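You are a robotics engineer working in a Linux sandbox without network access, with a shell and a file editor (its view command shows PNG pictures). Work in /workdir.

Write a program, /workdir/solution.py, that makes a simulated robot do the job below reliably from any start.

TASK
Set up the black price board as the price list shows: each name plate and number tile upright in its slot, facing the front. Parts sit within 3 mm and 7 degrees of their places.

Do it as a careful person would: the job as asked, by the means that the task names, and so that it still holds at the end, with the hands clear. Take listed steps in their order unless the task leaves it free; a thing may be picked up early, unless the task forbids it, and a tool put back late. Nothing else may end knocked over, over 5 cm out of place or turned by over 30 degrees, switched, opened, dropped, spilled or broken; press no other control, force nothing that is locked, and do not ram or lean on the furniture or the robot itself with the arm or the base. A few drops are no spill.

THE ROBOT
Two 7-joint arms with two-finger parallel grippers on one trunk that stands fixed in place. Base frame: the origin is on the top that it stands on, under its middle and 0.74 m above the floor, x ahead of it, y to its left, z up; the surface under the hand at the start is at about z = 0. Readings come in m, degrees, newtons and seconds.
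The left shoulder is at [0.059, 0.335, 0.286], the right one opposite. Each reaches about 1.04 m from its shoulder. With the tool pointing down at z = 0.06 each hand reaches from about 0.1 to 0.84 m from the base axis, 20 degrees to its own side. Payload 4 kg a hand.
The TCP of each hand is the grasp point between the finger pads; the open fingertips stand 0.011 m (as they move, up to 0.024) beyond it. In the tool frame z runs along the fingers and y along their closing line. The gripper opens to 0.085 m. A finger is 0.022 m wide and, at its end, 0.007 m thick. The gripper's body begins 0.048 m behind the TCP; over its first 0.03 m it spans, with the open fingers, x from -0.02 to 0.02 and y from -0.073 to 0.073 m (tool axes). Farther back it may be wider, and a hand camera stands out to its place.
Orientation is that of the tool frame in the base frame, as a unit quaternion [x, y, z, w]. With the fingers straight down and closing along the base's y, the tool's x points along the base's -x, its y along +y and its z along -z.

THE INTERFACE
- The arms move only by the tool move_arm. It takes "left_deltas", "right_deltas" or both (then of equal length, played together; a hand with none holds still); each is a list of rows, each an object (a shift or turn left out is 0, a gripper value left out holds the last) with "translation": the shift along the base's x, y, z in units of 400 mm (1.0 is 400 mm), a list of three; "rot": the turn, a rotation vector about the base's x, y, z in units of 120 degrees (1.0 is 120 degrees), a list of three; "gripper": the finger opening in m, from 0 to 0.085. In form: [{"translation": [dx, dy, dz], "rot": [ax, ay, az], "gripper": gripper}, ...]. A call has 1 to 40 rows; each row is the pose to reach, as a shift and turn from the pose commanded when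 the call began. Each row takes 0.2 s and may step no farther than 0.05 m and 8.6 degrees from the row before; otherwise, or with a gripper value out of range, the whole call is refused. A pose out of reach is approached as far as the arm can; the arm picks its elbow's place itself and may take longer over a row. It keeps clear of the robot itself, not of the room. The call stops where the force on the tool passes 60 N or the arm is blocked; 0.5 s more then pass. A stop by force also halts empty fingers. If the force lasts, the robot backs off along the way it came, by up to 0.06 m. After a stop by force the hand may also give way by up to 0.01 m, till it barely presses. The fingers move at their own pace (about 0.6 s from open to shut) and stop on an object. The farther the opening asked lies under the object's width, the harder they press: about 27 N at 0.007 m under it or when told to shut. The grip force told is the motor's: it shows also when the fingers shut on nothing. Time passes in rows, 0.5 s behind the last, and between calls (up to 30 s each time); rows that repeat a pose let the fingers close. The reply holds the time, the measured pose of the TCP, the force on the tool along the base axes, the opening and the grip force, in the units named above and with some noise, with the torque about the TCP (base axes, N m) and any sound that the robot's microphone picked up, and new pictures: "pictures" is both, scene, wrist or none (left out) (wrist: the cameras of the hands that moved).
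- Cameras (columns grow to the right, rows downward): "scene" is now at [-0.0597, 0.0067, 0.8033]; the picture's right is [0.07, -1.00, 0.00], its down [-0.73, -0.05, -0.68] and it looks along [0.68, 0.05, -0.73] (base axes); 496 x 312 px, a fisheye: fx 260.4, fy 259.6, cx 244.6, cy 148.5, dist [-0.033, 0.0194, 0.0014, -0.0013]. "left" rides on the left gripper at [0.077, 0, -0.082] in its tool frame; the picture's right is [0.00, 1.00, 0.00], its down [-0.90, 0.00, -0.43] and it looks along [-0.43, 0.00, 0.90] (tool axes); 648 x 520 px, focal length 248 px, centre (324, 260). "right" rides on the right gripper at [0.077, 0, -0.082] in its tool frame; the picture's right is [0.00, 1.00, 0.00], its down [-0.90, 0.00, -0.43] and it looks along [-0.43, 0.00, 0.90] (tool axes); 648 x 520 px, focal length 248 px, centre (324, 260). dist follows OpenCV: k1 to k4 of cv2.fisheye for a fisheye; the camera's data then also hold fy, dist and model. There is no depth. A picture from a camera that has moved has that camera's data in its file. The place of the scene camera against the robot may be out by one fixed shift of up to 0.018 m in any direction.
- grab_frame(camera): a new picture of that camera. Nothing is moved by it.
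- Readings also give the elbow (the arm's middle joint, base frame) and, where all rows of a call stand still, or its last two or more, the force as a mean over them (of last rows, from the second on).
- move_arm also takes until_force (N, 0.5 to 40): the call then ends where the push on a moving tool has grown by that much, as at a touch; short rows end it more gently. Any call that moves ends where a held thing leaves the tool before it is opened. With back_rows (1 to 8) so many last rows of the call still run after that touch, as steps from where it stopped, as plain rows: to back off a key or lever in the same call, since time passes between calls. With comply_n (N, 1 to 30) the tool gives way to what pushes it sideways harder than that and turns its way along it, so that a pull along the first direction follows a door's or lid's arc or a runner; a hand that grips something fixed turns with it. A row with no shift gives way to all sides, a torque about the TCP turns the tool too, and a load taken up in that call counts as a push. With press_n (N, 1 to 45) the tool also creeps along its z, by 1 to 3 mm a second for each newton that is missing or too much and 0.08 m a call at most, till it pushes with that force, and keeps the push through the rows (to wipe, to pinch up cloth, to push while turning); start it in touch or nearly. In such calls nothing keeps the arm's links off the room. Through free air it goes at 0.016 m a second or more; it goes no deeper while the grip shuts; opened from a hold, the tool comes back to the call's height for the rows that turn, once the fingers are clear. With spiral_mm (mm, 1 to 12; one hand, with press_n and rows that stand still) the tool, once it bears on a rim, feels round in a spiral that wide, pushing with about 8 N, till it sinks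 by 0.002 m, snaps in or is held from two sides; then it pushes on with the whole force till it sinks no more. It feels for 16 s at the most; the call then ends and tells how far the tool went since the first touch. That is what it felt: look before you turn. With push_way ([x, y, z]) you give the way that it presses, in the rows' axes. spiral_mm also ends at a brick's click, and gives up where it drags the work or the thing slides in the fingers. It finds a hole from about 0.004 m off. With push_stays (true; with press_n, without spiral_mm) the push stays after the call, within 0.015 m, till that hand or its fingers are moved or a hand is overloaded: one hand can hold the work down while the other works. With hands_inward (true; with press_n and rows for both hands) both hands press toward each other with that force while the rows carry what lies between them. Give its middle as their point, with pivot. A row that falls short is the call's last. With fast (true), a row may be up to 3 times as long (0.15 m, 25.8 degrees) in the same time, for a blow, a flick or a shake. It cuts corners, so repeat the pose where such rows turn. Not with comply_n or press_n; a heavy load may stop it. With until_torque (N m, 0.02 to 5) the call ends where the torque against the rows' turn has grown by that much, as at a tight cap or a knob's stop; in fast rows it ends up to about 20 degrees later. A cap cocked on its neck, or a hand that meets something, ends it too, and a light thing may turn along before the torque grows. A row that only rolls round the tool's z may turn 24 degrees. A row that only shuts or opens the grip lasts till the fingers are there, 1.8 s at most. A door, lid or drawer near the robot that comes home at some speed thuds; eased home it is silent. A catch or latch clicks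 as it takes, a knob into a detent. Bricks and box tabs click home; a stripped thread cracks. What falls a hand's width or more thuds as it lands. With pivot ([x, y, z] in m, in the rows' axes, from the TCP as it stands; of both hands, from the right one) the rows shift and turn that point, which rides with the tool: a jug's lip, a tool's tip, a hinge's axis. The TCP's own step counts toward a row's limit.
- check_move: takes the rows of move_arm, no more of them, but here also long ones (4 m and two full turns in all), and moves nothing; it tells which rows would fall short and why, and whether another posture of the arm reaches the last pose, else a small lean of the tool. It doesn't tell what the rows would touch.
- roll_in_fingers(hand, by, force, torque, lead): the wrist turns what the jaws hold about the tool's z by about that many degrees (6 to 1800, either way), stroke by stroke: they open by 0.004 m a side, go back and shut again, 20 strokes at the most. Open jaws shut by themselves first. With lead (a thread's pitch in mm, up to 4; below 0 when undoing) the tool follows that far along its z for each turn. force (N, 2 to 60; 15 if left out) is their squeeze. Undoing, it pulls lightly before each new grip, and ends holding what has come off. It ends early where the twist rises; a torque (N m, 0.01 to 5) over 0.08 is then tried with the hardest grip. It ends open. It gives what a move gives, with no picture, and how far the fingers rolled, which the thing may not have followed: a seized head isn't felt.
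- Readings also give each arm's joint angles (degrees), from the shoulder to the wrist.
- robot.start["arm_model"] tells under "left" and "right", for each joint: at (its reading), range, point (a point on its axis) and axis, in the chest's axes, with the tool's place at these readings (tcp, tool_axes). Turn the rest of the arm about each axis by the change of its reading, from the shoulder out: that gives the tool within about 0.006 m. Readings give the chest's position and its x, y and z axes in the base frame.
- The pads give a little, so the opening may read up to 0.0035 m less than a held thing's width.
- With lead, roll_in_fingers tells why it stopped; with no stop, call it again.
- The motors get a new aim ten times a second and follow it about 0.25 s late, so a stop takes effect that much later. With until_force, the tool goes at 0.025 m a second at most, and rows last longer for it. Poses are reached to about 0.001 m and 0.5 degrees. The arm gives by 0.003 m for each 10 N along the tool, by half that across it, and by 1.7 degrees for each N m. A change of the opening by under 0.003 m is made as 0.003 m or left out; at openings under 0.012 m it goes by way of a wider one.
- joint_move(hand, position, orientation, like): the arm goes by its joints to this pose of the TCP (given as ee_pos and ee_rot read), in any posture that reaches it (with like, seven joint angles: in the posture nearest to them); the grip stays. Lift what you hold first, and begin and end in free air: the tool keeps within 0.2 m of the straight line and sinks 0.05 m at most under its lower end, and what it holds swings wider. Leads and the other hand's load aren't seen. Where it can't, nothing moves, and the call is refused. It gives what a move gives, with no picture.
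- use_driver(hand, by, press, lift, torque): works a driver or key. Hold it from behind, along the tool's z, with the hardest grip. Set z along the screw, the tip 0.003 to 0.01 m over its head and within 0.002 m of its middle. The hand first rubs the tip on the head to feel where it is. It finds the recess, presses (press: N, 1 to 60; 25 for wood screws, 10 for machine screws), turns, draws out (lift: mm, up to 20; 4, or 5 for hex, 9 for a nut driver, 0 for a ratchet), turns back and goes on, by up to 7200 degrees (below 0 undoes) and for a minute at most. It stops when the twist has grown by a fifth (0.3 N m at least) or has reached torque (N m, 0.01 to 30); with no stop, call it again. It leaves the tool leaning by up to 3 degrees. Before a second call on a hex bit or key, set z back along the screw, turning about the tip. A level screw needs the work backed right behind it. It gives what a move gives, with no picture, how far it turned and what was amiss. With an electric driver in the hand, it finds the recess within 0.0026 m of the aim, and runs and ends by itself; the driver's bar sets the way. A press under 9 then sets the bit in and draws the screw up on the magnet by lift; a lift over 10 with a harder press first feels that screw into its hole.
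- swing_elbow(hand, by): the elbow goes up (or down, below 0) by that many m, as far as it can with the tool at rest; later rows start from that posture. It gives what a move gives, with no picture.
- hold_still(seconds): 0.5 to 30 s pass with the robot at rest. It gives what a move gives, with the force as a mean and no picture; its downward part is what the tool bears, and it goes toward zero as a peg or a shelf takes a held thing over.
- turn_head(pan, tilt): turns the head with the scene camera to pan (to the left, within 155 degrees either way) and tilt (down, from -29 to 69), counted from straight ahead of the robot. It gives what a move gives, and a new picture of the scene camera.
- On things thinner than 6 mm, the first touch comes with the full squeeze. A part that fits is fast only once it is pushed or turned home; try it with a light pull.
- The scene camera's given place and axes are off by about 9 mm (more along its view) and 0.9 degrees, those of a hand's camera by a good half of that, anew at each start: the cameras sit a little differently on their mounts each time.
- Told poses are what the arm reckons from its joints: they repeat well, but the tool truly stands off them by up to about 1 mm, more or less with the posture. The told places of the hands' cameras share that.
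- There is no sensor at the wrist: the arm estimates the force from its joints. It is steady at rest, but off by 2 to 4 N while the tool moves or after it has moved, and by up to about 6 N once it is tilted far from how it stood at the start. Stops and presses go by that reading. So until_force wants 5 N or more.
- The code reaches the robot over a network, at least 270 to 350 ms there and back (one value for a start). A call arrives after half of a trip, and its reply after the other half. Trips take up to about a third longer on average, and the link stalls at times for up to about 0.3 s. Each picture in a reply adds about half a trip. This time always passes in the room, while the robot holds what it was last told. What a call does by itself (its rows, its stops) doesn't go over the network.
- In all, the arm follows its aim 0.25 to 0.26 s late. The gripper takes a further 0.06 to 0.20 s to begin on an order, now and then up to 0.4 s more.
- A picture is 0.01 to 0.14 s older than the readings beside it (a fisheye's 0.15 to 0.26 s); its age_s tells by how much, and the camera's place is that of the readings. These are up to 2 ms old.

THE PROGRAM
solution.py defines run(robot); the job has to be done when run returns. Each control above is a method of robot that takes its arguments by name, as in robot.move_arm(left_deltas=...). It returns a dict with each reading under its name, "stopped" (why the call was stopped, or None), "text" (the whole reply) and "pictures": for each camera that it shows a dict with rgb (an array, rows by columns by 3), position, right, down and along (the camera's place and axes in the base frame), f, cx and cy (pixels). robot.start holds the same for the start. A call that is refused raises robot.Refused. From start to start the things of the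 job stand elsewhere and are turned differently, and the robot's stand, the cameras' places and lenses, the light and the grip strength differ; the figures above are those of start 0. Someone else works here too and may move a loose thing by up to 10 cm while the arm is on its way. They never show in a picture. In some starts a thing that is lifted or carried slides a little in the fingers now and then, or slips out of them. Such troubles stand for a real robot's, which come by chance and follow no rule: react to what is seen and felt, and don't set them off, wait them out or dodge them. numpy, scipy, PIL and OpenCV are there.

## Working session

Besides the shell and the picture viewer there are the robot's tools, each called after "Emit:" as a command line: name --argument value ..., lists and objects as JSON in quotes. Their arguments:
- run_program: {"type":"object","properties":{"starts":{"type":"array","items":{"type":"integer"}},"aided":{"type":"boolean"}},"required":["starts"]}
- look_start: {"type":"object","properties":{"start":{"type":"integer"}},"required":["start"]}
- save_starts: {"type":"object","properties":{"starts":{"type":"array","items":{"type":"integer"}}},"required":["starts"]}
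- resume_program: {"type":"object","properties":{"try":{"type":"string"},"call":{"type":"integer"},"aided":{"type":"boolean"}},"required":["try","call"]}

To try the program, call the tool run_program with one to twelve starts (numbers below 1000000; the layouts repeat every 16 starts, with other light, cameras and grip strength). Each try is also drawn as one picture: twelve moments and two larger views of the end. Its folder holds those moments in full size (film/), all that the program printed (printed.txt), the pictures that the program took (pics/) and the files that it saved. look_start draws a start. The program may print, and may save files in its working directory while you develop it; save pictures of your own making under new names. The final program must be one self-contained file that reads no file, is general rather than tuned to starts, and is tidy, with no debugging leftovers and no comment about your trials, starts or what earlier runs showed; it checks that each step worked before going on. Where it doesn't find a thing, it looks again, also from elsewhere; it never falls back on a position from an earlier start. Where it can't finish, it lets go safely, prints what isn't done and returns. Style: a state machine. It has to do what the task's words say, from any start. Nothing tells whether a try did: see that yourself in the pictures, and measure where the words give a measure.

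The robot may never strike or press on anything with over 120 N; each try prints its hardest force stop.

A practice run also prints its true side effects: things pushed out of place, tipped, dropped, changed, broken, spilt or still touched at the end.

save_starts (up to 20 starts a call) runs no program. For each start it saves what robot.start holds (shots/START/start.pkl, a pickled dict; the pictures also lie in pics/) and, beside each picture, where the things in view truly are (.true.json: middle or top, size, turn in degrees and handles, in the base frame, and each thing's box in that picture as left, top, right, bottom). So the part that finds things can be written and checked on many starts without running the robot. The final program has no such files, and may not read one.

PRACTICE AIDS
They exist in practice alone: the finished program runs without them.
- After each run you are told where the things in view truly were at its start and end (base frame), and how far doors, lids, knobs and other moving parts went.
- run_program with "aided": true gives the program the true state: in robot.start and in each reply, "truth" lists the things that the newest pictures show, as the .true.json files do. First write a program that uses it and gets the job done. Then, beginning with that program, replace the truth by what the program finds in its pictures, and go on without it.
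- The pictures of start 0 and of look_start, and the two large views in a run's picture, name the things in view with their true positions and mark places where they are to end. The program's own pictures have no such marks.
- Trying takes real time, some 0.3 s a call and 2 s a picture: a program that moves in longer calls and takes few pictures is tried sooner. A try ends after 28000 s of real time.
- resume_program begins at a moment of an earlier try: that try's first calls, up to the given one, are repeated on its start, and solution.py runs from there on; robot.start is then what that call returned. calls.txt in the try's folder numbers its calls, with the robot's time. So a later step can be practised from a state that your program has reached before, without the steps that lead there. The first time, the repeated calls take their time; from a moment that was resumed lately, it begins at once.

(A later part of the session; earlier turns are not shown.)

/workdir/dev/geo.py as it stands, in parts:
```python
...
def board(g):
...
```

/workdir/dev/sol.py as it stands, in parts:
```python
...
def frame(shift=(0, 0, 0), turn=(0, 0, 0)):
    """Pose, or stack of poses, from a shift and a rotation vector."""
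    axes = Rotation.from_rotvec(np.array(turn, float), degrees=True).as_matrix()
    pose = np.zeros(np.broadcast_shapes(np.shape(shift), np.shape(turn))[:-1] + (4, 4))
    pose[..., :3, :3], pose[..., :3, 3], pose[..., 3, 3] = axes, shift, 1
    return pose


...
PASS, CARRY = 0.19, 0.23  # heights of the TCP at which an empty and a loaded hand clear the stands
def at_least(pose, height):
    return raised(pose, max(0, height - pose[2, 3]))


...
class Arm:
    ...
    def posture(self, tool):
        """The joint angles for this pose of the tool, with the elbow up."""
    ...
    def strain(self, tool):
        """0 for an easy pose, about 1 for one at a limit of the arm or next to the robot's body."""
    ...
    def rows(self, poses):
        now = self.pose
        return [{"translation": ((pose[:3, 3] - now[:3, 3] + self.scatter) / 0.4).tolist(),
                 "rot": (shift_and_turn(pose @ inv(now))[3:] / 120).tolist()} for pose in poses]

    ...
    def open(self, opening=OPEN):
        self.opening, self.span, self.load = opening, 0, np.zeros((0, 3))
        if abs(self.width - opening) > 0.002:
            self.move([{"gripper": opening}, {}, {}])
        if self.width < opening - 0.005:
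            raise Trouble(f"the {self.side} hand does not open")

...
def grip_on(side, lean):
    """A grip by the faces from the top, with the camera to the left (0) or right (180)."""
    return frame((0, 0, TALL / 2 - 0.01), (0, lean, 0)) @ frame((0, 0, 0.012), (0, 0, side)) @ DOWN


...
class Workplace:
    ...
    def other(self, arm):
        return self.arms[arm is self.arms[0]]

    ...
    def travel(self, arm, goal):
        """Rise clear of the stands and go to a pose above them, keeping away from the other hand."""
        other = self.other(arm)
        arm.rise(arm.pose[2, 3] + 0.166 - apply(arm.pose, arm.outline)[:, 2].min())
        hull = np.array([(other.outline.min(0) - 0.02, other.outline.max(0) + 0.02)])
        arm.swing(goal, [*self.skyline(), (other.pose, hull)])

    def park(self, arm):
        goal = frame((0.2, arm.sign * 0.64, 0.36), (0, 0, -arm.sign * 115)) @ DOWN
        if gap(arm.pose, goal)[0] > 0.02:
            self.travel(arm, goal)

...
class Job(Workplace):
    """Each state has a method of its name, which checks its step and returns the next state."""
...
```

```bash
cd /workdir/runs/019_start28; grep 'APPROACH\|TROUBLE' debug.txt | cut -c1-150 | awk 'NR<=14 || (NR>40 && NR<75)'; grep -c APPROACH debug.txt; grep -n 'check' debug.txt | sed -n '5,30p' | cut -c1-260
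```

```text
APPROACH #58 t=196.4 cpu=19 ('plate2', '->', 'price8', 'price0', 'right', 'span 0.008 tip [-2.  0.  8.] z [-0.14  0.   -0.99]')
APPROACH #80 t=242.2 cpu=19 ('price8', '->', 'price0', 'price0', 'right', 'span 0.008 tip [2. 0. 8.] z [ 0.14  0.   -0.99]')
APPROACH #100 t=283.0 cpu=20 ('plate3', '->', 'price4', 'price4', 'right', 'span 0.008 tip [-0.  0.  8.] z [-0.  0. -1.]')
APPROACH #128 t=358.4 cpu=21 ('plate0', '->', 'price8', 'price8', 'right', 'span 0.008 tip [-3.  0.  8.] z [-0.28  0.   -0.96]')
APPROACH #154 t=417.1 cpu=22 ('numbe6', '->', 'price1', 'price1', 'left', 'span 0.008 tip [2. 0. 8.] z [ 0.14  0.   -0.99]')
APPROACH #180 t=467.2 cpu=23 ('numbe4', '->', 'numbe6', 'price2', 'right', 'span 0.008 tip [0. 0. 8.] z [ 0.  0. -1.]')
APPROACH #205 t=515.6 cpu=24 ('numbe6', '->', 'numbe4', 'price2', 'right', 'span 0.008 tip [0. 0. 8.] z [ 0.  0. -1.]')
APPROACH #232 t=564.8 cpu=25 ('numbe4', '->', 'numbe6', 'price2', 'right', 'span 0.008 tip [0. 0. 8.] z [ 0.  0. -1.]')
APPROACH #257 t=614.9 cpu=26 ('numbe6', '->', 'numbe4', 'price2', 'right', 'span 0.008 tip [0. 0. 8.] z [ 0.  0. -1.]')
APPROACH #284 t=664.0 cpu=27 ('numbe4', '->', 'numbe6', 'price2', 'right', 'span 0.008 tip [0. 0. 8.] z [ 0.  0. -1.]')
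APPROACH #309 t=714.3 cpu=28 ('numbe6', '->', 'numbe4', 'price2', 'right', 'span 0.008 tip [0. 0. 8.] z [ 0.  0. -1.]')
APPROACH #336 t=763.8 cpu=29 ('numbe4', '->', 'numbe6', 'price2', 'right', 'span 0.008 tip [0. 0. 8.] z [ 0.  0. -1.]')
APPROACH #361 t=813.7 cpu=30 ('numbe6', '->', 'numbe4', 'price2', 'right', 'span 0.008 tip [0. 0. 8.] z [ 0.  0. -1.]')
APPROACH #388 t=863.2 cpu=31 ('numbe4', '->', 'numbe6', 'price2', 'right', 'span 0.008 tip [0. 0. 8.] z [ 0.  0. -1.]')
APPROACH #1080 t=2209.5 cpu=61 ('price10', '->', 'price2', 'price2', 'left', 'span 0.008 tip [2. 0. 8.] z [ 0.14  0.   -0.99]')
TROUBLE AIM Trouble('the left hand did not get where it should')
TROUBLE AIM Trouble('the left hand did not get where it should')
APPROACH #1119 t=2274.6 cpu=62 ('price6', '->', 'price5', 'price2', 'left', 'span 0.008 tip [-0.  0.  8.] z [-0.  0. -1.]')
APPROACH #1143 t=2309.2 cpu=63 ('price5', '->', 'price10', 'price2', 'left', 'span 0.008 tip [2. 0. 8.] z [ 0.14  0.   -0.99]')
APPROACH #1163 t=2342.6 cpu=64 ('price10', '->', 'price5', 'price2', 'left', 'span 0.008 tip [2. 0. 8.] z [ 0.14  0.   -0.99]')
APPROACH #1185 t=2374.3 cpu=65 ('price5', '->', 'price2', 'price2', 'left', 'span 0.008 tip [2. 0. 8.] z [ 0.14  0.   -0.99]')
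APPROACH #1207 t=2429.3 cpu=65 ('numbe0', '->', 'numbe6', 'price3', 'right', 'span 0.008 tip [0. 0. 8.] z [ 0.  0. -1.]')
APPROACH #1232 t=2479.4 cpu=66 ('numbe6', '->', 'numbe4', 'price3', 'right', 'span 0.008 tip [0. 0. 8.] z [ 0.  0. -1.]')
APPROACH #1257 t=2528.6 cpu=67 ('numbe4', '->', 'numbe6', 'price3', 'right', 'span 0.008 tip [0. 0. 8.] z [ 0.  0. -1.]')
TROUBLE INSERT Trouble('the part did not go into its slot')
APPROACH #1291 t=2613.0 cpu=68 ('numbe6', '->', 'numbe4', 'price3', 'right', 'span 0.008 tip [0. 0. 8.] z [ 0.  0. -1.]')
APPROACH #1316 t=2662.6 cpu=69 ('numbe4', '->', 'numbe6', 'price3', 'right', 'span 0.008 tip [-2.  0.  8.] z [-0.14  0.   -0.99]')
TROUBLE INSERT Trouble('the part did not go into its slot')
TROUBLE SHOW Trouble('the print on the part does not show')
APPROACH #1369 t=2822.5 cpu=73 ('numbe4', '->', 'price9', 'price3', 'right', 'span 0.008 tip [2. 0. 8.] z [ 0.14  0.   -0.99]')
APPROACH #1390 t=2864.9 cpu=74 ('price9', '->', 'numbe4', 'price3', 'right', 'span 0.008 tip [2. 0. 8.] z [ 0.14  0.   -0.99]')
APPROACH #1410 t=2899.1 cpu=75 ('numbe4', '->', 'numbe6', 'price3', 'right', 'span 0.008 tip [0. 0. 8.] z [ 0.  0. -1.]')
APPROACH #1430 t=2933.6 cpu=76 ('numbe6', '->', 'numbe4', 'price3', 'right', 'span 0.008 tip [-3.  0.  8.] z [-0.28  0.   -0.96]')
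APPROACH #1450 t=2968.7 cpu=77 ('numbe4', '->', 'numbe6', 'price3', 'right', 'span 0.008 tip [0. 0. 8.] z [ 0.  0. -1.]')
APPROACH #1470 t=3004.3 cpu=78 ('numbe6', '->', 'numbe4', 'price3', 'right', 'span 0.008 tip [-2.  0.  8.] z [-0.14  0.   -0.99]')
APPROACH #1494 t=3048.8 cpu=79 ('numbe4', '->', 'numbe6', 'price3', 'right', 'span 0.008 tip [-2.  0.  8.] z [-0.14  0.   -0.99]')
APPROACH #1521 t=3098.1 cpu=80 ('numbe6', '->', 'price9', 'price3', 'right', 'span 0.008 tip [2. 0. 8.] z [ 0.14  0.   -0.99]')
APPROACH #1542 t=3138.0 cpu=81 ('price9', '->', 'numbe4', 'price3', 'right', 'span 0.008 tip [2. 0. 8.] z [ 0.14  0.   -0.99]')
APPROACH #1566 t=3181.9 cpu=82 ('numbe4', '->', 'numbe6', 'price3', 'right', 'span 0.008 tip [-2.  0.  8.] z [-0.14  0.   -0.99]')
APPROACH #1587 t=3224.0 cpu=82 ('numbe6', '->', 'numbe4', 'price3', 'right', 'span 0.008 tip [0. 0. 8.] z [ 0.  0. -1.]')
APPROACH #1611 t=3267.7 cpu=83 ('numbe4', '->', 'numbe6', 'price3', 'right', 'span 0.008 tip [-2.  0.  8.] z [-0.14  0.   -0.99]')
APPROACH #1632 t=3308.2 cpu=84 ('numbe6', '->', 'numbe4', 'price3', 'right', 'span 0.008 tip [0. 0. 8.] z [ 0.  0. -1.]')
APPROACH #1652 t=3341.3 cpu=85 ('numbe4', '->', 'numbe6', 'price3', 'right', 'span 0.008 tip [0. 0. 8.] z [ 0.  0. -1.]')
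APPROACH #1672 t=3374.2 cpu=85 ('numbe6', '->', 'numbe4', 'price3', 'right', 'span 0.008 tip [0. 0. 8.] z [ 0.  0. -1.]')
APPROACH #1692 t=3407.6 cpu=86 ('numbe4', '->', 'numbe6', 'price3', 'right', 'span 0.008 tip [0. 0. 8.] z [ 0.  0. -1.]')
APPROACH #1712 t=3441.4 cpu=87 ('numbe6', '->', 'numbe4', 'price3', 'right', 'span 0.008 tip [0. 0. 8.] z [ 0.  0. -1.]')
APPROACH #1736 t=3484.2 cpu=87 ('numbe4', '->', 'numbe6', 'price3', 'right', 'span 0.008 tip [-2.  0.  8.] z [-0.14  0.   -0.99]')
APPROACH #1757 t=3524.4 cpu=88 ('numbe6', '->', 'numbe4', 'price3', 'right', 'span 0.008 tip [-2.  0.  8.] z [-0.14  0.   -0.99]')
132
181:  #99 check ['right'] every row is in reach
182:  #100 check ['right'] every row is in reach
231:  #127 check ['right'] every row is in reach
232:  #128 check ['right'] every row is in reach
279:  #153 check ['left'] every row is in reach
280:  #154 check ['left'] left hand would fall short: row 1 (row 1: the arm would meet the other arm; short by 0.142 m and 74.0 degrees; another posture of the arm reaches the last pose)
319:  #173 check ['left'] every row is in reach
320:  #174 check ['left'] left hand would fall short: row 1 (row 1: the arm would meet the other arm; short by 0.083 m and 5.0 degrees; no clear posture reaches the last pose from here; it does with the tool turned by [-15.0, 
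321:  #175 check ['left'] every row is in reach
322:  #176 check ['left'] left hand would fall short: row 1 (row 1: the arm would meet the other arm; short by 0.052 m and 0.0 degrees; no clear posture reaches the last pose from here; it does with the tool turned by [-15.0, 
325:  #179 check ['right'] every row is in reach
326:  #180 check ['right'] every row is in reach
368:  #202 check ['left'] every row is in reach
369:  #203 check ['left'] left hand would fall short: row 1 (row 1: the arm would meet the other arm; short by 0.017 m and 3.0 degrees; no clear posture reaches the last pose from here; it does with the tool turned by [-15.0, 
370:  #204 check ['right'] every row is in reach
371:  #205 check ['right'] every row is in reach
413:  #227 check ['left'] every row is in reach
414:  #228 check ['left'] left hand would fall short: row 1 (row 1: the arm would meet the other arm; short by 0.017 m and 3.0 degrees; no clear posture reaches the last pose from here; it does with the tool turned by [-15.0, 
415:  #229 check ['left'] every row is in reach
416:  #230 check ['left'] left hand would fall short: row 1 (row 1: the arm would meet the other arm; short by 0.007 m and 1.0 degrees; no clear posture reaches the last pose from here; it does with the tool turned by [-15.0, 
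417:  #231 check ['right'] every row is in reach
418:  #232 check ['right'] every row is in reach
460:  #254 check ['left'] every row is in reach
461:  #255 check ['left'] left hand would fall short: row 1 (row 1: the arm would meet the other arm; short by 0.017 m and 3.0 degrees; no clear posture reaches the last pose from here; it does with the tool turned by [-15.0, 
462:  #256 check ['right'] every row is in reach
463:  #257 check ['right'] every row is in reach
```

```bash
cd /workdir/runs/019_start28; grep 'mount' debug.txt | cut -c1-250; grep 'sight number rack' debug.txt | cut -c1-150 | awk 'NR<14 || NR%25==0'; echo; grep -v '^      err' debug.txt | awk '/^APPROACH #1257/{f=1} f' | head -60 | cut -c1-230
```

```text
   mount [-5.05  0.31 -2.91  0.26  0.33  0.25] resid [0.26 0.2  0.37 0.21 0.19 0.12 0.2  0.08 0.   0.  ]
   mount [-2.87  5.3  -7.68  0.13  0.02  0.39] resid [0.13 0.12 0.51 0.2  0.38 0.09 0.24 0.15 0.   0.  ]
   sight number rack False q0=0.25 qmax=0.36 n=8  
   sight number rack False q0=0.16 qmax=0.31 n=8  
   sight number rack True q0=0.44 qmax=0.95 n=8 [ 240.9   119.7  -100.23] [ 3.9   2.61 -1.46 -0.13 -0.51 -0.23]
   sight number rack True q0=0.96 qmax=0.96 n=1 [ 239.61  122.74 -100.35] 
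   sight number rack True q0=0.94 qmax=0.94 n=1 [ 238.47  124.17 -100.29] [-0.07 -0.55 -0.22 -0.02  0.14 -0.29]
   sight number rack True q0=0.94 qmax=0.94 n=1 [ 238.29  124.02 -100.32] [ 0.11 -0.7   0.17 -0.05  0.15 -0.32]
   sight number rack True q0=0.94 qmax=0.94 n=1 [ 238.75  121.89 -100.48] [ 2.12  0.12 -0.64  0.12 -0.37 -0.48]
   sight number rack True q0=0.81 qmax=0.81 n=1 [ 238.39  121.68 -100.61] [ 2.39 -0.2  -0.38  0.18 -0.46 -0.61]
   sight number rack True q0=0.95 qmax=0.95 n=1 [ 239.27  122.03 -100.47] [ 1.89  0.6  -0.82  0.14 -0.13 -0.47]
   sight number rack True q0=0.82 qmax=0.82 n=1 [ 238.97  122.52 -100.4 ] [ 1.46  0.23 -0.59  0.08 -0.22 -0.4 ]
   sight number rack True q0=0.91 qmax=0.91 n=1 [ 238.57  122.38 -100.37] [ 1.67 -0.15 -1.13  0.1  -0.18 -0.37]
   sight number rack True q0=0.73 qmax=0.73 n=1 [ 239.19  122.03 -100.49] [ 1.91  0.53 -1.05  0.15 -0.26 -0.48]
   sight number rack True q0=0.88 qmax=0.88 n=1 [ 238.64  121.93 -100.49] [ 2.1   0.01 -0.93  0.11 -0.25 -0.49]
   sight number rack True q0=0.93 qmax=0.93 n=1 [ 238.68  122.21 -100.52] [ 1.82 -0.01 -0.53  0.05 -0.07 -0.52]
   sight number rack True q0=0.91 qmax=0.91 n=1 [ 239.24  121.91 -100.34] [ 2.01  0.59 -1.13  0.23 -0.19 -0.34]
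   sight number rack True q0=0.96 qmax=0.96 n=1 [ 238.91  122.32 -100.32] [ 1.67  0.2  -1.06  0.06 -0.16 -0.32]
   sight number rack True q0=0.78 qmax=0.78 n=1 [ 238.99  122.21 -100.46] [ 1.77  0.3  -1.06  0.07 -0.19 -0.46]
   sight number rack True q0=0.92 qmax=0.92 n=1 [ 239.36  122.13 -100.52] [ 1.78  0.68 -0.28  0.26 -0.33 -0.51]
   sight number rack True q0=0.86 qmax=0.86 n=1 [ 239.07  121.72 -100.49] [ 1.25  0.29 -1.09  0.12 -0.15 -0.49]
   sight number rack True q0=0.95 qmax=0.95 n=1 [ 239.32  121.82 -100.4 ] [ 1.11  0.52 -0.75  0.08 -0.05 -0.4 ]
   sight number rack True q0=0.90 qmax=0.90 n=1 [ 238.97  121.55 -100.35] [ 1.43  0.22 -1.21  0.09 -0.11 -0.35]
   sight number rack True q0=0.93 qmax=0.93 n=1 [ 239.32  121.63 -100.43] [ 1.3   0.55 -1.34  0.16 -0.1  -0.43]
   sight number rack True q0=0.81 qmax=0.81 n=1 [ 239.14  121.82 -100.39] [ 1.14  0.34 -0.55  0.08 -0.23 -0.39]
   sight number rack True q0=0.96 qmax=0.96 n=1 [ 239.64  122.08 -100.45] [ 0.79  0.79 -1.26  0.18  0.01 -0.45]
   sight number rack True q0=0.92 qmax=0.92 n=1 [ 239.49  122.86 -100.68] [-0.75 -0.66 -0.52  0.12 -0.01  0.32]

APPROACH #1257 t=2528.6 cpu=67 ('numbe4', '->', 'numbe6', 'price3', 'right', 'span 0.008 tip [0. 0. 8.] z [ 0.  0. -1.]')
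  #1258 t=2535.4 join right 0 [0.2266, -0.2192, 0.2752] w 0.0237 F [0.4, 0.6, 2.9] j [ 33 -13   0 124   0  69 -25]  
  #1259 t=2538.9 join right 0 [0.2535, 0.2029, 0.1898] w 0.0237 F [0.6, 0.5, 1.0] j [69 41 -1 69  1 71  9]  
  #1260 pic right 263
   sight number rack True q0=0.88 qmax=0.88 n=1 [ 238.19  121.52 -100.63] [ 2.58 -0.37 -0.84  0.07 -0.55 -0.63]
PICK #1260 t=2538.9 cpu=67 
  #1261 t=2543.5 move right 12 [0.2535, 0.2018, 0.1307] w 0.0237 F [-0.8, 3.3, 1.2] j [69 44 -2 75  1 62  9]  
  #1262 pic right 264
   sight number rack True q0=0.88 qmax=0.88 n=1 [ 238.4   121.68 -100.68] [ 2.39 -0.19 -0.73  0.07 -0.33 -0.68]
  #1263 t=2546.9 move right 6 [0.2534, 0.2015, 0.1008] w 0.0237 F [0.1, 1.7, -0.5] j [69 46 -2 77  2 58  8]  
  #1264 t=2549.2 move right 5 [0.2534, 0.2015, 0.1009] w 0.0081 F [0.0, 1.6, -0.6] j [69 46 -2 77  2 58  8]  
   take right span 0.008 tip [ 0. -0.  8.] z [-0. -0. -1.] w 0.0081
  #1265 t=2551.0 move right 4 [0.2537, 0.2016, 0.1197] w 0.0081 F [0.3, 2.0, -1.2] j [69 44 -2 75  2 60  8]  
CARRY #1265 t=2551.0 cpu=67 
  #1266 t=2553.1 move right 6 [0.2534, 0.2017, 0.2282] w 0.0081 F [-0.1, 0.6, 2.5] j [69 39 -3 66  2 76  8]  
  #1267 t=2555.3 join right 0 [0.2332, 0.0953, 0.2311] w 0.0081 F [1.1, 1.7, 1.3] j [66 24 -2 90  1 66 11]  
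  #1268 pic right 265
   held share=0.83 n=43 [-1.48  0.05  1.04 -0.39 -0.19  0.34]
   sight number rack True q0=0.96 qmax=0.96 n=1 [ 239.5  122.1 -100.5] [ 1.78  0.82 -0.48  0.16 -0.05 -0.5 ]
AIM #1268 t=2555.3 cpu=67 
  #1269 t=2557.0 move right 1 [0.2175, 0.0973, 0.2298] w 0.0081 F [1.7, 0.3, 1.4] j [68 24 -2 91  2 65  8]  
  #1270 t=2562.1 move right 21 [0.2179, 0.0968, 0.1261] w 0.0081 F [1.4, 0.2, 3.0] j [ 68  31  -3 101   3  48   7]  
  #1271 pic right 266
   held share=0.75 n=45 [-0.1   0.03 -1.18 -0.2   0.05  0.05]
   sight number rack True q0=0.86 qmax=0.86 n=1 [ 239.19  122.23 -100.47] [ 1.71  0.49 -0.98  0.19 -0.18 -0.47]
INSERT #1271 t=2562.1 cpu=67 
  #1272 t=2564.4 move right 4 [0.2337, 0.0945, 0.1243] w 0.0081 F [0.3, 0.5, 1.3] j [ 66  32  -3 100   3  48   9]  
  #1273 t=2567.4 move right 10 [0.2336, 0.0946, 0.1064] w 0.0081 F [-1.5, 1.2, 1.1] j [ 67  34  -2 101   2  45   9] stopped in row 10 (right hand): the force on the tool changed by as much as was asked; the commanded pose now lies
   touch [0.41 0.56 6.16] [ 0.15 -0.18  0.07]
  #1274 t=2584.9 move right 3 [0.2343, 0.0932, 0.1063] w 0.0081 F [-3.2, 7.7, 8.1] j [ 66  33  -3 102   3  44   9]  
   SPIRAL ['the right tool went since the first touch: [0.0004, -0.0015, -0.0002]']
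TROUBLE INSERT Trouble('the part did not go into its slot')
CARRY #1274 t=2584.9 cpu=67 
  #1275 t=2587.4 move right 7 [0.2363, 0.0884, 0.224] w 0.0081 F [0.4, 1.0, 2.4] j [64 24 -4 92  3 64 10]  
  #1276 t=2588.5 join right 0 [0.2333, 0.0944, 0.2302] w 0.0081 F [0.6, 0.2, 1.9] j [67 24 -2 91  2 65 10]  
  #1277 pic right 267
   held share=0.77 n=51 [ 0.08  0.02 -1.18  0.01 -0.   -0.04]
   sight number rack True q0=0.96 qmax=0.96 n=1 [ 239.2   122.02 -100.36] [ 0.93  0.36 -0.93  0.12 -0.13 -0.36]
AIM #1277 t=2588.5 cpu=67 
  #1278 t=2590.2 move right 1 [0.217, 0.0967, 0.2304] w 0.0081 F [0.5, 2.0, 0.9] j [68 24 -2 91  2 66  8]  
  #1279 t=2595.3 move right 21 [0.2176, 0.0969, 0.1278] w 0.0081 F [-0.8, 1.1, 0.5] j [ 68  31  -3 100   3  48   7]  
  #1280 pic right 268
   held share=0.82 n=54 [ 1.25 -0.06 -3.89 -0.01 -0.12 -0.1 ]
   sight number rack True q0=0.86 qmax=0.86 n=1 [ 239.07  121.72 -100.49] [ 1.25  0.29 -1.09  0.12 -0.15 -0.49]
INSERT #1280 t=2595.3 cpu=68 
  #1281 t=2597.6 move right 4 [0.2339, 0.0949, 0.1297] w 0.0081 F [-1.6, 1.7, 1.5] j [66 32 -3 99  3 49  9]  
  #1282 t=2600.8 move right 10 [0.2335, 0.0952, 0.1063] w 0.0081 F [-2.7, 2.7, 2.9] j [ 66  34  -3 101   3  45   9] stopped in row 10 (right hand): the force on the tool changed by as much as was asked; the commanded pose now lies
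   touch [-0.07  0.33  1.11] [ 0. -0. -0.]
RELEASE #1282 t=2600.8 cpu=68 
  #1283 t=2602.5 move right 3 [0.2334, 0.0952, 0.1063] w 0.0237 F [-2.7, 2.8, 2.6] j [ 66  34  -3 101   3  45   9]  
  #1284 t=2604.3 move right 5 [0.2338, 0.0947, 0.1904] w 0.0237 F [-0.4, 1.5, 2.3] j [65 27 -4 95  3 58  9]  
  #1285 pic right 269
   stands k 269 True share=0.87 n=34 [-0.3   0.29 -1.04 -0.52 -0.21 -0.19]
CHOOSE #1285 t=2604.3 cpu=68 
  #1286 t=2608.2 join right 0 [0.2168, -0.2728, 0.2754] w 0.0237 F [0.2, 2.0, 1.3] j [ 21 -18   0 127   1  71 -14]  
  #1287 t=2613.0 join right 0 [0.1999, -0.6398, 0.3606] w 0.0237 F [0.3, 1.2, 2.3] j [-63   4   4  93   0  84   2]  
  #1288 check ['left'] every row is in reach
  #1289 check ['left'] left hand would fall short: row 1 (row 1: the arm would meet the robot's body; short by 0.039 m and 6.0 degrees; no clear posture reaches the last pose from here; it does with the tool turned by [-30.
  #1290 check ['right'] every row is in reach
  #1291 check ['right'] every row is in reach
```

View /workdir/runs/019_start28/film.png

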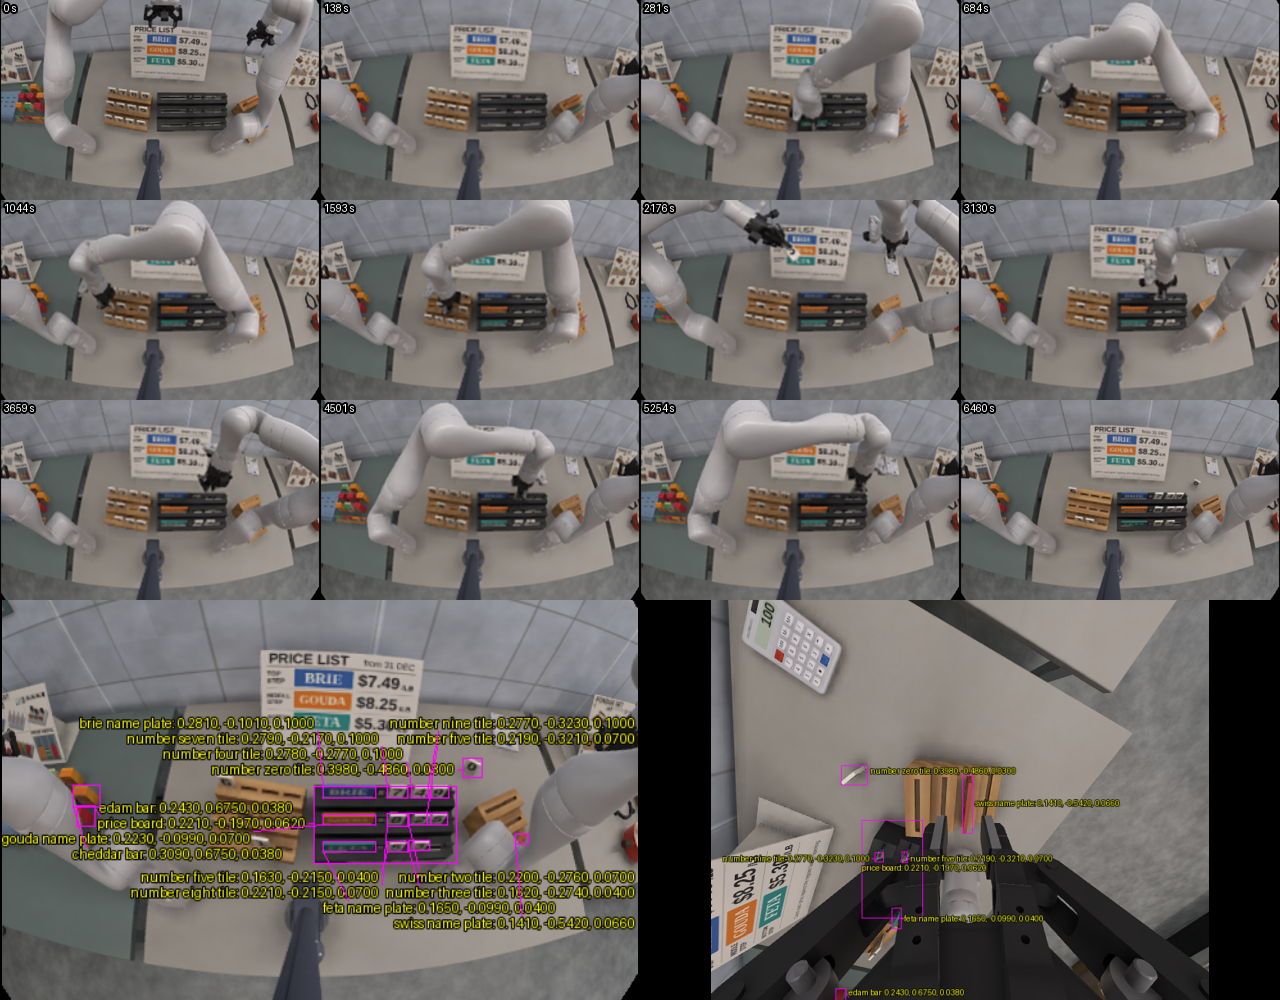

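```bash
cd /workdir/dev; cat > x2.py <<'EOF'

def run(robot):
    job = Job(robot); out = open("probe.txt", "w")
    job.board.pose = frame((0.221, -0.197, 0), (0, 0, -91)); job.price_list.pose = frame((0.538, -0.093, 0), (0, 0, -94))
    for a in job.arms: a.open()
    for a in job.arms: job.park(a)
    for arm in job.arms:
        job.park(job.other(arm))
        job.travel(arm, at_least(job.board.slots[1 if arm.side == "left" else 11].pose @ grip_on(0, 0), CARRY))
        for k in (2, 3, 7):
            for side in (0, 180):
                for lean in range(-60, 61, 10):
                    tool = job.board.slots[k].pose @ grip_on(side, lean)
                    text = robot.check_move(**{f"{arm.side}_deltas": arm.rows([tool])})["text"]
                    print(arm.side, k, side, lean, round(arm.strain(tool), 2), np.round(arm.posture(tool)), text.replace("hand would fall short: row 1 (row 1: ", "").replace("\n", " | "), file=out, flush=True)
EOF
cat sol.py x2.py > ../solution.py
```

```text
(no output)
```

Emit:
run_program --starts '[12]' --aided true

```text
start 12: the program ran to its end; ended at 105 s after 166 calls; force stops 0; side effects: none; picture: runs/020_start12/film.png
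truly, at the start (base frame, m): price board middle [0.221, -0.198, 0.062], turned -91.0 degrees; number zero tile middle [0.196, 0.214, 0.04], turned -100.0 degrees; number two tile middle [0.167, 0.054, 0.04], turned -100.0 degrees; number three tile middle [0.253, 0.203, 0.07], turned -100.0 degrees; number four tile middle [0.244, 0.15, 0.07], turned -100.0 degrees; number five tile middle [0.234, 0.097, 0.07], turned -100.0 degrees; number five tile middle [0.224, 0.044, 0.07], turned -100.0 degrees; number seven tile middle [0.301, 0.14, 0.1], turned -100.0 degrees; number eight tile middle [0.291, 0.087, 0.1], turned -100.0 degrees; number nine tile middle [0.281, 0.033, 0.1], turned -100.0 degrees; gouda name plate middle [0.238, -0.507, 0.118], turned -70.0 degrees; price list middle [0.538, -0.093, 0.133], turned -94.0 degrees; number six tile middle [0.31, 0.193, 0.1], turned -100.0 degrees; plate rack middle [0.165, -0.533, 0.051], turned -70.0 degrees; calculator middle [0.558, -0.68, 0.01], turned -102.0 degrees; number rack middle [0.239, 0.123, 0.042], turned -100.0 degrees
truly, at the end (base frame, m): price board middle [0.221, -0.198, 0.062], turned -91.0 degrees; number zero tile middle [0.196, 0.214, 0.04], turned -100.0 degrees; number two tile middle [0.167, 0.054, 0.04], turned -100.0 degrees; number three tile middle [0.253, 0.203, 0.07], turned -100.0 degrees; number four tile middle [0.244, 0.15, 0.07], turned -100.0 degrees; number five tile middle [0.234, 0.097, 0.07], turned -100.0 degrees; number five tile middle [0.224, 0.044, 0.07], turned -100.0 degrees; number seven tile middle [0.301, 0.14, 0.1], turned -100.0 degrees; number eight tile middle [0.291, 0.087, 0.1], turned -100.0 degrees; number nine tile middle [0.281, 0.033, 0.1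], turned -100.0 degrees; feta name plate middle [0.189, -0.524, 0.092], turned -70.0 degrees; gouda name plate middle [0.238, -0.507, 0.118], turned -70.0 degrees; brie name plate middle [0.092, -0.559, 0.04], turned -70.0 degrees; plate rack middle [0.165, -0.533, 0.051], turned -70.0 degrees; swiss name plate middle [0.14, -0.542, 0.066], turned -70.0 degrees; edam bar middle [0.243, 0.675, 0.038], turned -90.0 degrees
```

```bash
cd /workdir/runs/020_start12; sed -e 's/the arm would meet //; s/no clear posture reaches the last pose from here/NO/; s/another posture of the arm reaches the last pose/ANOTHER/; s/it does with the tool turned by/turn/; s/every row is in reach/OK/' probe.txt | grep -v '^left 7\|^right 7' | cut -c1-175
```

```text
left 2 0 -60 1.04 [  73.   54.    0.  125. -162.   59.   -0.] OK
left 2 0 -50 1.0 [  74.   47.    0.  121. -159.   38.   -6.] OK
left 2 0 -40 0.8 [  76.   43.    0.  113. -147.   18.  -20.] OK
left 2 0 -30 0.65 [  77.   42.    0.  104.  -54.    8. -114.] OK
left 2 0 -20 0.98 [  79.   44.    0.   93.  -10.   24. -159.] OK
left 2 0 -10 1.26 [  80.   48.    0.   80.   -3.   43. -167.] OK
left 2 0 0 1.4 [  81.   54.    0.   65.   -0.   61. -170.] OK
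left 2 0 10 2.28 [  82.   63.    0.   47.    2.   81. -171.] left the robot's body; short by 0.024 m and 1.0 degrees; NO; turn [-15.0, 0.0, 0.0] degrees about the base axes)
left 2 0 20 3.77 [  82.   77.    0.   16.    3.  107. -171.] left the other arm; short by 0.047 m and 5.0 degrees; NO; turn [-10.0, 10.0, 4.0] degrees about the base axes)
left 2 0 30 5.74 [  83.   86.    0.    0.    5.  124. -170.] left the other arm; short by 0.073 m and 13.0 degrees; NO)
left 2 0 40 6.07 [  83.   89.    0.    0.    6.  131. -170.] left the other arm; short by 0.09 m and 21.0 degrees; NO)
left 2 0 50 6.95 [  84.   91.    0.    0.    8.  138. -169.] left the other arm; short by 0.1 m and 28.0 degrees; NO)
left 2 0 60 8.06 [  84.   94.    0.    0.   11.  145. -168.] left the other arm; short by 0.109 m and 36.0 degrees; NO)
left 2 180 -60 2.42 [  73.   54.    0.  125. -162.   59.  180.] left the robot's body; short by 0.079 m and 83.0 degrees; ANOTHER)
left 2 180 -50 2.16 [  74.   47.    0.  121. -159.   38.  174.] OK
left 2 180 -40 1.57 [  76.   43.    0.  113. -147.   18.  160.] OK
left 2 180 -30 1.1 [ 77.  42.   0. 104. -54.   8.  66.] OK
left 2 180 -20 1.06 [ 79.  44.   0.  93. -10.  24.  21.] OK
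left 2 180 -10 1.18 [80. 48.  0. 80. -3. 43. 13.] OK
left 2 180 0 1.11 [81. 54.  0. 65.  0. 61. 10.] left the robot's body; short by 0.03 m and 32.0 degrees; NO; turn [-15.0, 0.0, 0.0] degrees about the base axes)
left 2 180 10 1.24 [82. 63.  0. 47.  2. 81.  9.] left the robot's body; short by 0.045 m and 48.0 degrees; NO; turn [-10.0, 11.0, 2.0] degrees about the base axes)
left 2 180 20 2.73 [ 82.  77.   0.  16.   3. 107.   9.] left the robot's body; short by 0.045 m and 48.0 degrees; NO; turn [-10.0, 10.0, 4.0] degrees about the base axes)
left 2 180 30 4.73 [ 83.  86.   0.   0.   5. 124.  10.] left joint 6 at its end (1 is at the shoulder); short by 0.057 m and 59.0 degrees; NO)
left 2 180 40 5.07 [ 83.  89.   0.   0.   6. 131.  10.] left joint 6 at its end (1 is at the shoulder); short by 0.082 m and 84.0 degrees; NO)
left 2 180 50 5.75 [ 84.  91.   0.   0.   8. 138.  11.] left joint 6 at its end (1 is at the shoulder); short by 0.095 m and 97.0 degrees; NO)
left 2 180 60 6.65 [ 84.  94.   0.   0.  11. 145.  12.] left joint 6 at its end (1 is at the shoulder); short by 0.105 m and 106.0 degrees; NO)
left 3 0 -60 1.81 [  75.   54.    0.  117. -162.   52.   -3.] OK
left 3 0 -50 1.74 [  76.   49.    0.  112. -158.   32.   -9.] OK
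left 3 0 -40 1.5 [  77.   46.    0.  104. -137.   13.  -32.] OK
left 3 0 -30 1.4 [  79.   46.    0.   94.  -31.   12. -139.] left the robot's body; short by 0.005 m and 1.0 degrees; NO; turn [0.0, 13.0, -8.0] degrees about the base axes)
left 3 0 -20 1.83 [  80.   48.    0.   82.   -8.   30. -163.] left the robot's body; short by 0.035 m and 4.0 degrees; NO; turn [0.0, 14.0, -5.0] degrees about the base axes)
left 3 0 -10 2.03 [  81.   53.    0.   68.   -2.   49. -168.] left the robot's body; short by 0.059 m and 4.0 degrees; NO; turn [0.0, 15.0, -3.0] degrees about the base axes)
left 3 0 0 2.16 [  82.   61.    0.   50.   -0.   69. -171.] left the robot's body; short by 0.08 m and 0.0 degrees; NO; turn [-21.0, 21.0, 0.0] degrees about the base axes)
left 3 0 10 3.03 [  82.   73.    0.   22.    2.   94. -171.] left the robot's body; short by 0.095 m and 6.0 degrees; NO; turn [-21.0, 21.0, 4.0] degrees about the base axes)
left 3 0 20 5.24 [  83.   84.    0.    0.    3.  115. -171.] left the other arm; short by 0.108 m and 11.0 degrees; NO; turn [-21.0, 20.0, 7.0] degrees about the base axes)
left 3 0 30 5.85 [  83.   86.    0.    0.    5.  123. -171.] left the other arm; short by 0.118 m and 18.0 degrees; NO)
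left 3 0 40 6.56 [  84.   89.    0.    0.    6.  131. -170.] left the other arm; short by 0.13 m and 27.0 degrees; NO)
left 3 0 50 7.34 [  84.   91.    0.    0.    8.  138. -170.] left the other arm; short by 0.142 m and 35.0 degrees; NO)
left 3 0 60 8.2 [  84.   94.    0.    0.   10.  145. -168.] left the other arm; short by 0.15 m and 45.0 degrees; NO)
left 3 180 -60 3.08 [  75.   54.    0.  117. -162.   52.  177.] OK
left 3 180 -50 2.76 [  76.   49.    0.  112. -158.   32.  171.] OK
left 3 180 -40 1.93 [  77.   46.    0.  104. -137.   13.  148.] left the robot's body; short by 0.074 m and 71.0 degrees; ANOTHER)
left 3 180 -30 1.33 [ 79.  46.   0.  94. -31.  12.  41.] left the robot's body; short by 0.074 m and 71.0 degrees; NO; turn [-15.0, 0.0, 0.0] degrees about the base axes)
left 3 180 -20 1.07 [80. 48.  0. 82. -8. 30. 17.] left the robot's body; short by 0.071 m and 68.0 degrees; NO; turn [-15.0, 0.0, 0.0] degrees about the base axes)
left 3 180 -10 1.09 [81. 53.  0. 68. -2. 49. 12.] left the robot's body; short by 0.069 m and 66.0 degrees; NO; turn [-10.0, 11.0, -2.0] degrees about the base axes)
left 3 180 0 1.14 [82. 61.  0. 50. -0. 69.  9.] left the robot's body; short by 0.064 m and 61.0 degrees; NO; turn [-21.0, 21.0, 0.0] degrees about the base axes)
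left 3 180 10 1.99 [82. 73.  0. 22.  2. 94.  9.] left the robot's body; short by 0.058 m and 54.0 degrees; NO; turn [-21.0, 21.0, 4.0] degrees about the base axes)
left 3 180 20 4.2 [ 83.  84.   0.   0.   3. 115.   9.] left joint 4, 6 at its end (1 is at the shoulder); short by 0.053 m and 50.0 degrees; NO; turn [-21.0, 20.0, 7.0] degree
left 3 180 30 4.82 [ 83.  86.   0.   0.   5. 123.   9.] left joint 6 at its end (1 is at the shoulder); short by 0.085 m and 78.0 degrees; NO)
left 3 180 40 5.54 [ 84.  89.   0.   0.   6. 131.  10.] left joint 6 at its end (1 is at the shoulder); short by 0.103 m and 95.0 degrees; NO)
left 3 180 50 6.36 [ 84.  91.   0.   0.   8. 138.  10.] left joint 6 at its end (1 is at the shoulder); short by 0.115 m and 104.0 degrees; NO)
left 3 180 60 7.26 [ 84.  94.   0.   0.  10. 145.  12.] left joint 6 at its end (1 is at the shoulder); short by 0.124 m and 112.0 degrees; NO)
right 2 0 -60 0.18 [ 73.  54.   0. 123.  16.  63.   1.] OK
right 2 0 -50 0.23 [ 71.  46.   0. 130.  17.  54.   2.] OK
right 2 0 -40 0.55 [ 69.  38.   0. 137.  18.  45.   3.] OK
right 2 0 -30 1.21 [ 65.  30.   0. 144.  20.  36.   4.] OK
right 2 0 -20 2.19 [ 59.  23.   0. 151.  23.  26.   8.] right joint 4 at its end (1 is at the shoulder); short by 0.08 m and 8.0 degrees; NO; turn [0.0, 14.0, -5.0] degrees ab
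right 2 0 -10 3.5 [ 49.  17.   0. 157.  25.  15.  15.] right joint 4 at its end (1 is at the shoulder); short by 0.096 m and 5.0 degrees; NO; turn [-10.0, 11.0, -2.0] degrees 
right 2 0 0 5.48 [ 31.  13.   0. 163.   0.   4.  58.] right joint 4 at its end (1 is at the shoulder); short by 0.1 m and 0.0 degrees; NO; turn [0.0, 30.0, 0.0] degrees about 
right 2 0 10 7.68 [   3.   16.    0.  167. -110.   11. -164.] right joint 4 at its end (1 is at the shoulder); short by 0.107 m and 5.0 degrees; NO; turn [0.0, 30.0, 5.0] degr
right 2 0 20 7.0 [ -26.   24.    0.  167.  -97.   18. -146.] right joint 4 at its end (1 is at the shoulder); short by 0.109 m and 11.0 degrees; NO; turn [0.0, 28.0, 10.0] deg
right 2 0 30 5.94 [ -46.   33.    0.  164.  -75.   22. -148.] right joint 4 at its end (1 is at the shoulder); short by 0.11 m and 16.0 degrees; NO; turn [0.0, 26.0, 15.0] deg
right 2 0 40 4.48 [ -57.   41.    0.  158.  -55.   26. -156.] right joint 4 at its end (1 is at the shoulder); short by 0.11 m and 22.0 degrees; NO; turn [0.0, 23.0, 19.0] deg
right 2 0 50 3.48 [ -63.   49.    0.  151.  -42.   33. -162.] right joint 4 at its end (1 is at the shoulder); short by 0.11 m and 27.0 degrees; NO; turn [0.0, 19.0, 23.0] deg
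right 2 0 60 2.89 [ -66.   57.    0.  145.  -34.   41. -166.] right joint 4 at its end (1 is at the shoulder); short by 0.103 m and 31.0 degrees; NO; turn [0.0, 15.0, 26.0] de
right 2 180 -60 1.54 [  73.   54.    0.  123.   16.   63. -179.] right joint 4 at its end (1 is at the shoulder); short by 0.169 m and 145.0 degrees; ANOTHER)
right 2 180 -50 1.56 [  71.   46.    0.  130.   17.   54. -178.] right joint 4 at its end (1 is at the shoulder); short by 0.162 m and 141.0 degrees; ANOTHER)
right 2 180 -40 1.93 [  69.   38.    0.  137.   18.   45. -177.] right joint 4 at its end (1 is at the shoulder); short by 0.154 m and 134.0 degrees; ANOTHER)
right 2 180 -30 2.83 [  65.   30.    0.  144.   20.   36. -176.] right joint 4 at its end (1 is at the shoulder); short by 0.142 m and 125.0 degrees; ANOTHER)
right 2 180 -20 3.94 [  59.   23.    0.  151.   23.   26. -172.] right joint 4 at its end (1 is at the shoulder); short by 0.128 m and 112.0 degrees; NO; turn [-15.0, 0.0, 0.0
right 2 180 -10 5.07 [  49.   17.    0.  157.   25.   15. -165.] right joint 4 at its end (1 is at the shoulder); short by 0.114 m and 101.0 degrees; NO; turn [-10.0, 11.0, -2
right 2 180 0 6.19 [  31.   13.    0.  163.   -0.    4. -122.] right joint 4 at its end (1 is at the shoulder); short by 0.096 m and 84.0 degrees; NO; turn [-30.0, 0.0, 0.0] d
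right 2 180 10 6.88 [   3.   16.    0.  167. -110.   11.   16.] right joint 4 at its end (1 is at the shoulder); short by 0.082 m and 71.0 degrees; NO; turn [-21.0, 21.0, 4.0]
right 2 180 20 6.69 [-26.  24.   0. 167. -97.  18.  34.] right joint 4 at its end (1 is at the shoulder); short by 0.07 m and 61.0 degrees; NO; turn [0.0, 28.0, 10.0] degrees 
right 2 180 30 5.59 [-46.  33.   0. 164. -75.  22.  32.] right joint 4 at its end (1 is at the shoulder); short by 0.057 m and 50.0 degrees; NO; turn [0.0, 26.0, 15.0] degrees
right 2 180 40 3.92 [-57.  41.   0. 158. -55.  26.  24.] right joint 4 at its end (1 is at the shoulder); short by 0.037 m and 32.0 degrees; NO; turn [0.0, 23.0, 19.0] degrees
right 2 180 50 2.53 [-63.  49.   0. 151. -42.  33.  18.] right joint 4 at its end (1 is at the shoulder); short by 0.021 m and 19.0 degrees; NO; turn [0.0, 19.0, 23.0] degrees
right 2 180 60 1.56 [-66.  57.   0. 145. -34.  41.  14.] right the robot's body; short by 0.018 m and 16.0 degrees; NO; turn [-21.0, 11.0, 18.0] degrees about the base axes)
right 3 0 -60 0.95 [ 71.  54.   0. 131.  20.  55.  -2.] OK
right 3 0 -50 1.31 [ 68.  46.   0. 138.  22.  47.  -2.] OK
right 3 0 -40 1.99 [ 65.  37.   0. 145.  25.  38.  -1.] OK
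right 3 0 -30 2.96 [ 60.  29.   0. 151.  29.  30.  -0.] right joint 4 at its end (1 is at the shoulder); short by 0.085 m and 13.0 degrees; NO; turn [0.0, 13.0, -8.0] degrees 
right 3 0 -20 4.15 [ 51.  22.   0. 157.  37.  21.   1.] right joint 4 at its end (1 is at the shoulder); short by 0.094 m and 10.0 degrees; NO; turn [-10.0, 10.0, -4.0] degree
right 3 0 -10 5.58 [ 35.  16.   0. 163.  47.  11.   7.] right joint 4 at its end (1 is at the shoulder); short by 0.097 m and 5.0 degrees; NO; turn [0.0, 30.0, -5.0] degrees a
right 3 0 0 7.15 [  9.  13.   0. 166.   0.   1.  80.] right joint 4 at its end (1 is at the shoulder); short by 0.104 m and 0.0 degrees; NO; turn [0.0, 30.0, 0.0] degrees abou
right 3 0 10 7.56 [ -23.   16.    0.  166.  -76.   10. -172.] right joint 4 at its end (1 is at the shoulder); short by 0.106 m and 5.0 degrees; NO; turn [0.0, 30.0, 5.0] degr
right 3 0 20 6.28 [ -44.   22.    0.  162.  -56.   17. -170.] right joint 4 at its end (1 is at the shoulder); short by 0.106 m and 11.0 degrees; NO; turn [0.0, 28.0, 10.0] de
right 3 0 30 5.1 [ -57.   30.    0.  157.  -42.   25. -172.] right joint 4 at its end (1 is at the shoulder); short by 0.107 m and 16.0 degrees; NO; turn [0.0, 13.0, 7.0] degr
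right 3 0 40 4.02 [ -64.   38.    0.  150.  -33.   33. -173.] right joint 4 at its end (1 is at the shoulder); short by 0.09 m and 18.0 degrees; NO; turn [0.0, 12.0, 10.0] deg
right 3 0 50 3.17 [ -68.   46.    0.  144.  -28.   41. -174.] right the robot's body; short by 0.022 m and 6.0 degrees; NO; turn [0.0, 10.0, 11.0] degrees about the base axes)
right 3 0 60 2.57 [ -70.   55.    0.  137.  -24.   49. -175.] right the robot's body; short by 0.01 m and 3.0 degrees; NO; turn [0.0, 8.0, 13.0] degrees about the base axes)
right 3 180 -60 2.26 [ 71.  54.   0. 131.  20.  55. 178.] right joint 4 at its end (1 is at the shoulder); short by 0.164 m and 146.0 degrees; ANOTHER)
right 3 180 -50 2.64 [ 68.  46.   0. 138.  22.  47. 178.] right joint 4 at its end (1 is at the shoulder); short by 0.158 m and 142.0 degrees; ANOTHER)
right 3 180 -40 3.4 [ 65.  37.   0. 145.  25.  38. 179.] right joint 4 at its end (1 is at the shoulder); short by 0.151 m and 136.0 degrees; ANOTHER)
right 3 180 -30 4.46 [ 60.  29.   0. 151.  29.  30. 180.] right joint 4 at its end (1 is at the shoulder); short by 0.14 m and 126.0 degrees; NO; turn [-15.0, 0.0, 0.0] degree
right 3 180 -20 5.48 [  51.   22.    0.  157.   37.   21. -179.] right joint 4 at its end (1 is at the shoulder); short by 0.13 m and 118.0 degrees; NO; turn [-10.0, 10.0, -4.
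right 3 180 -10 6.71 [  35.   16.    0.  163.   47.   11. -173.] right joint 4 at its end (1 is at the shoulder); short by 0.113 m and 101.0 degrees; NO; turn [-30.0, 0.0, 0.0
right 3 180 0 7.15 [   9.   13.    0.  166.   -0.    1. -100.] right joint 4 at its end (1 is at the shoulder); short by 0.099 m and 91.0 degrees; NO; turn [-21.0, 22.0, 0.0] 
right 3 180 10 6.48 [-23.  16.   0. 166. -76.  10.   8.] right joint 4 at its end (1 is at the shoulder); short by 0.08 m and 73.0 degrees; NO; turn [0.0, 30.0, 5.0] degrees a
right 3 180 20 5.28 [-44.  22.   0. 162. -56.  17.  10.] right joint 4 at its end (1 is at the shoulder); short by 0.062 m and 56.0 degrees; NO; turn [0.0, 28.0, 10.0] degrees
right 3 180 30 4.05 [-57.  30.   0. 157. -42.  25.   8.] right joint 4 at its end (1 is at the shoulder); short by 0.041 m and 36.0 degrees; NO; turn [0.0, 13.0, 8.0] degrees 
right 3 180 40 2.91 [-64.  38.   0. 150. -33.  33.   7.] right joint 4 at its end (1 is at the shoulder); short by 0.015 m and 14.0 degrees; NO; turn [0.0, 11.0, 10.0] degrees
right 3 180 50 2.01 [-68.  46.   0. 144. -28.  41.   6.] right the robot's body; short by 0.007 m and 6.0 degrees; NO; turn [-11.0, 7.0, 8.0] degrees about the base axes)
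right 3 180 60 1.4 [-70.  55.   0. 137. -24.  49.   5.] right the robot's body; short by 0.004 m and 3.0 degrees; NO; turn [-11.0, 5.0, 9.0] degrees about the base axes)
```

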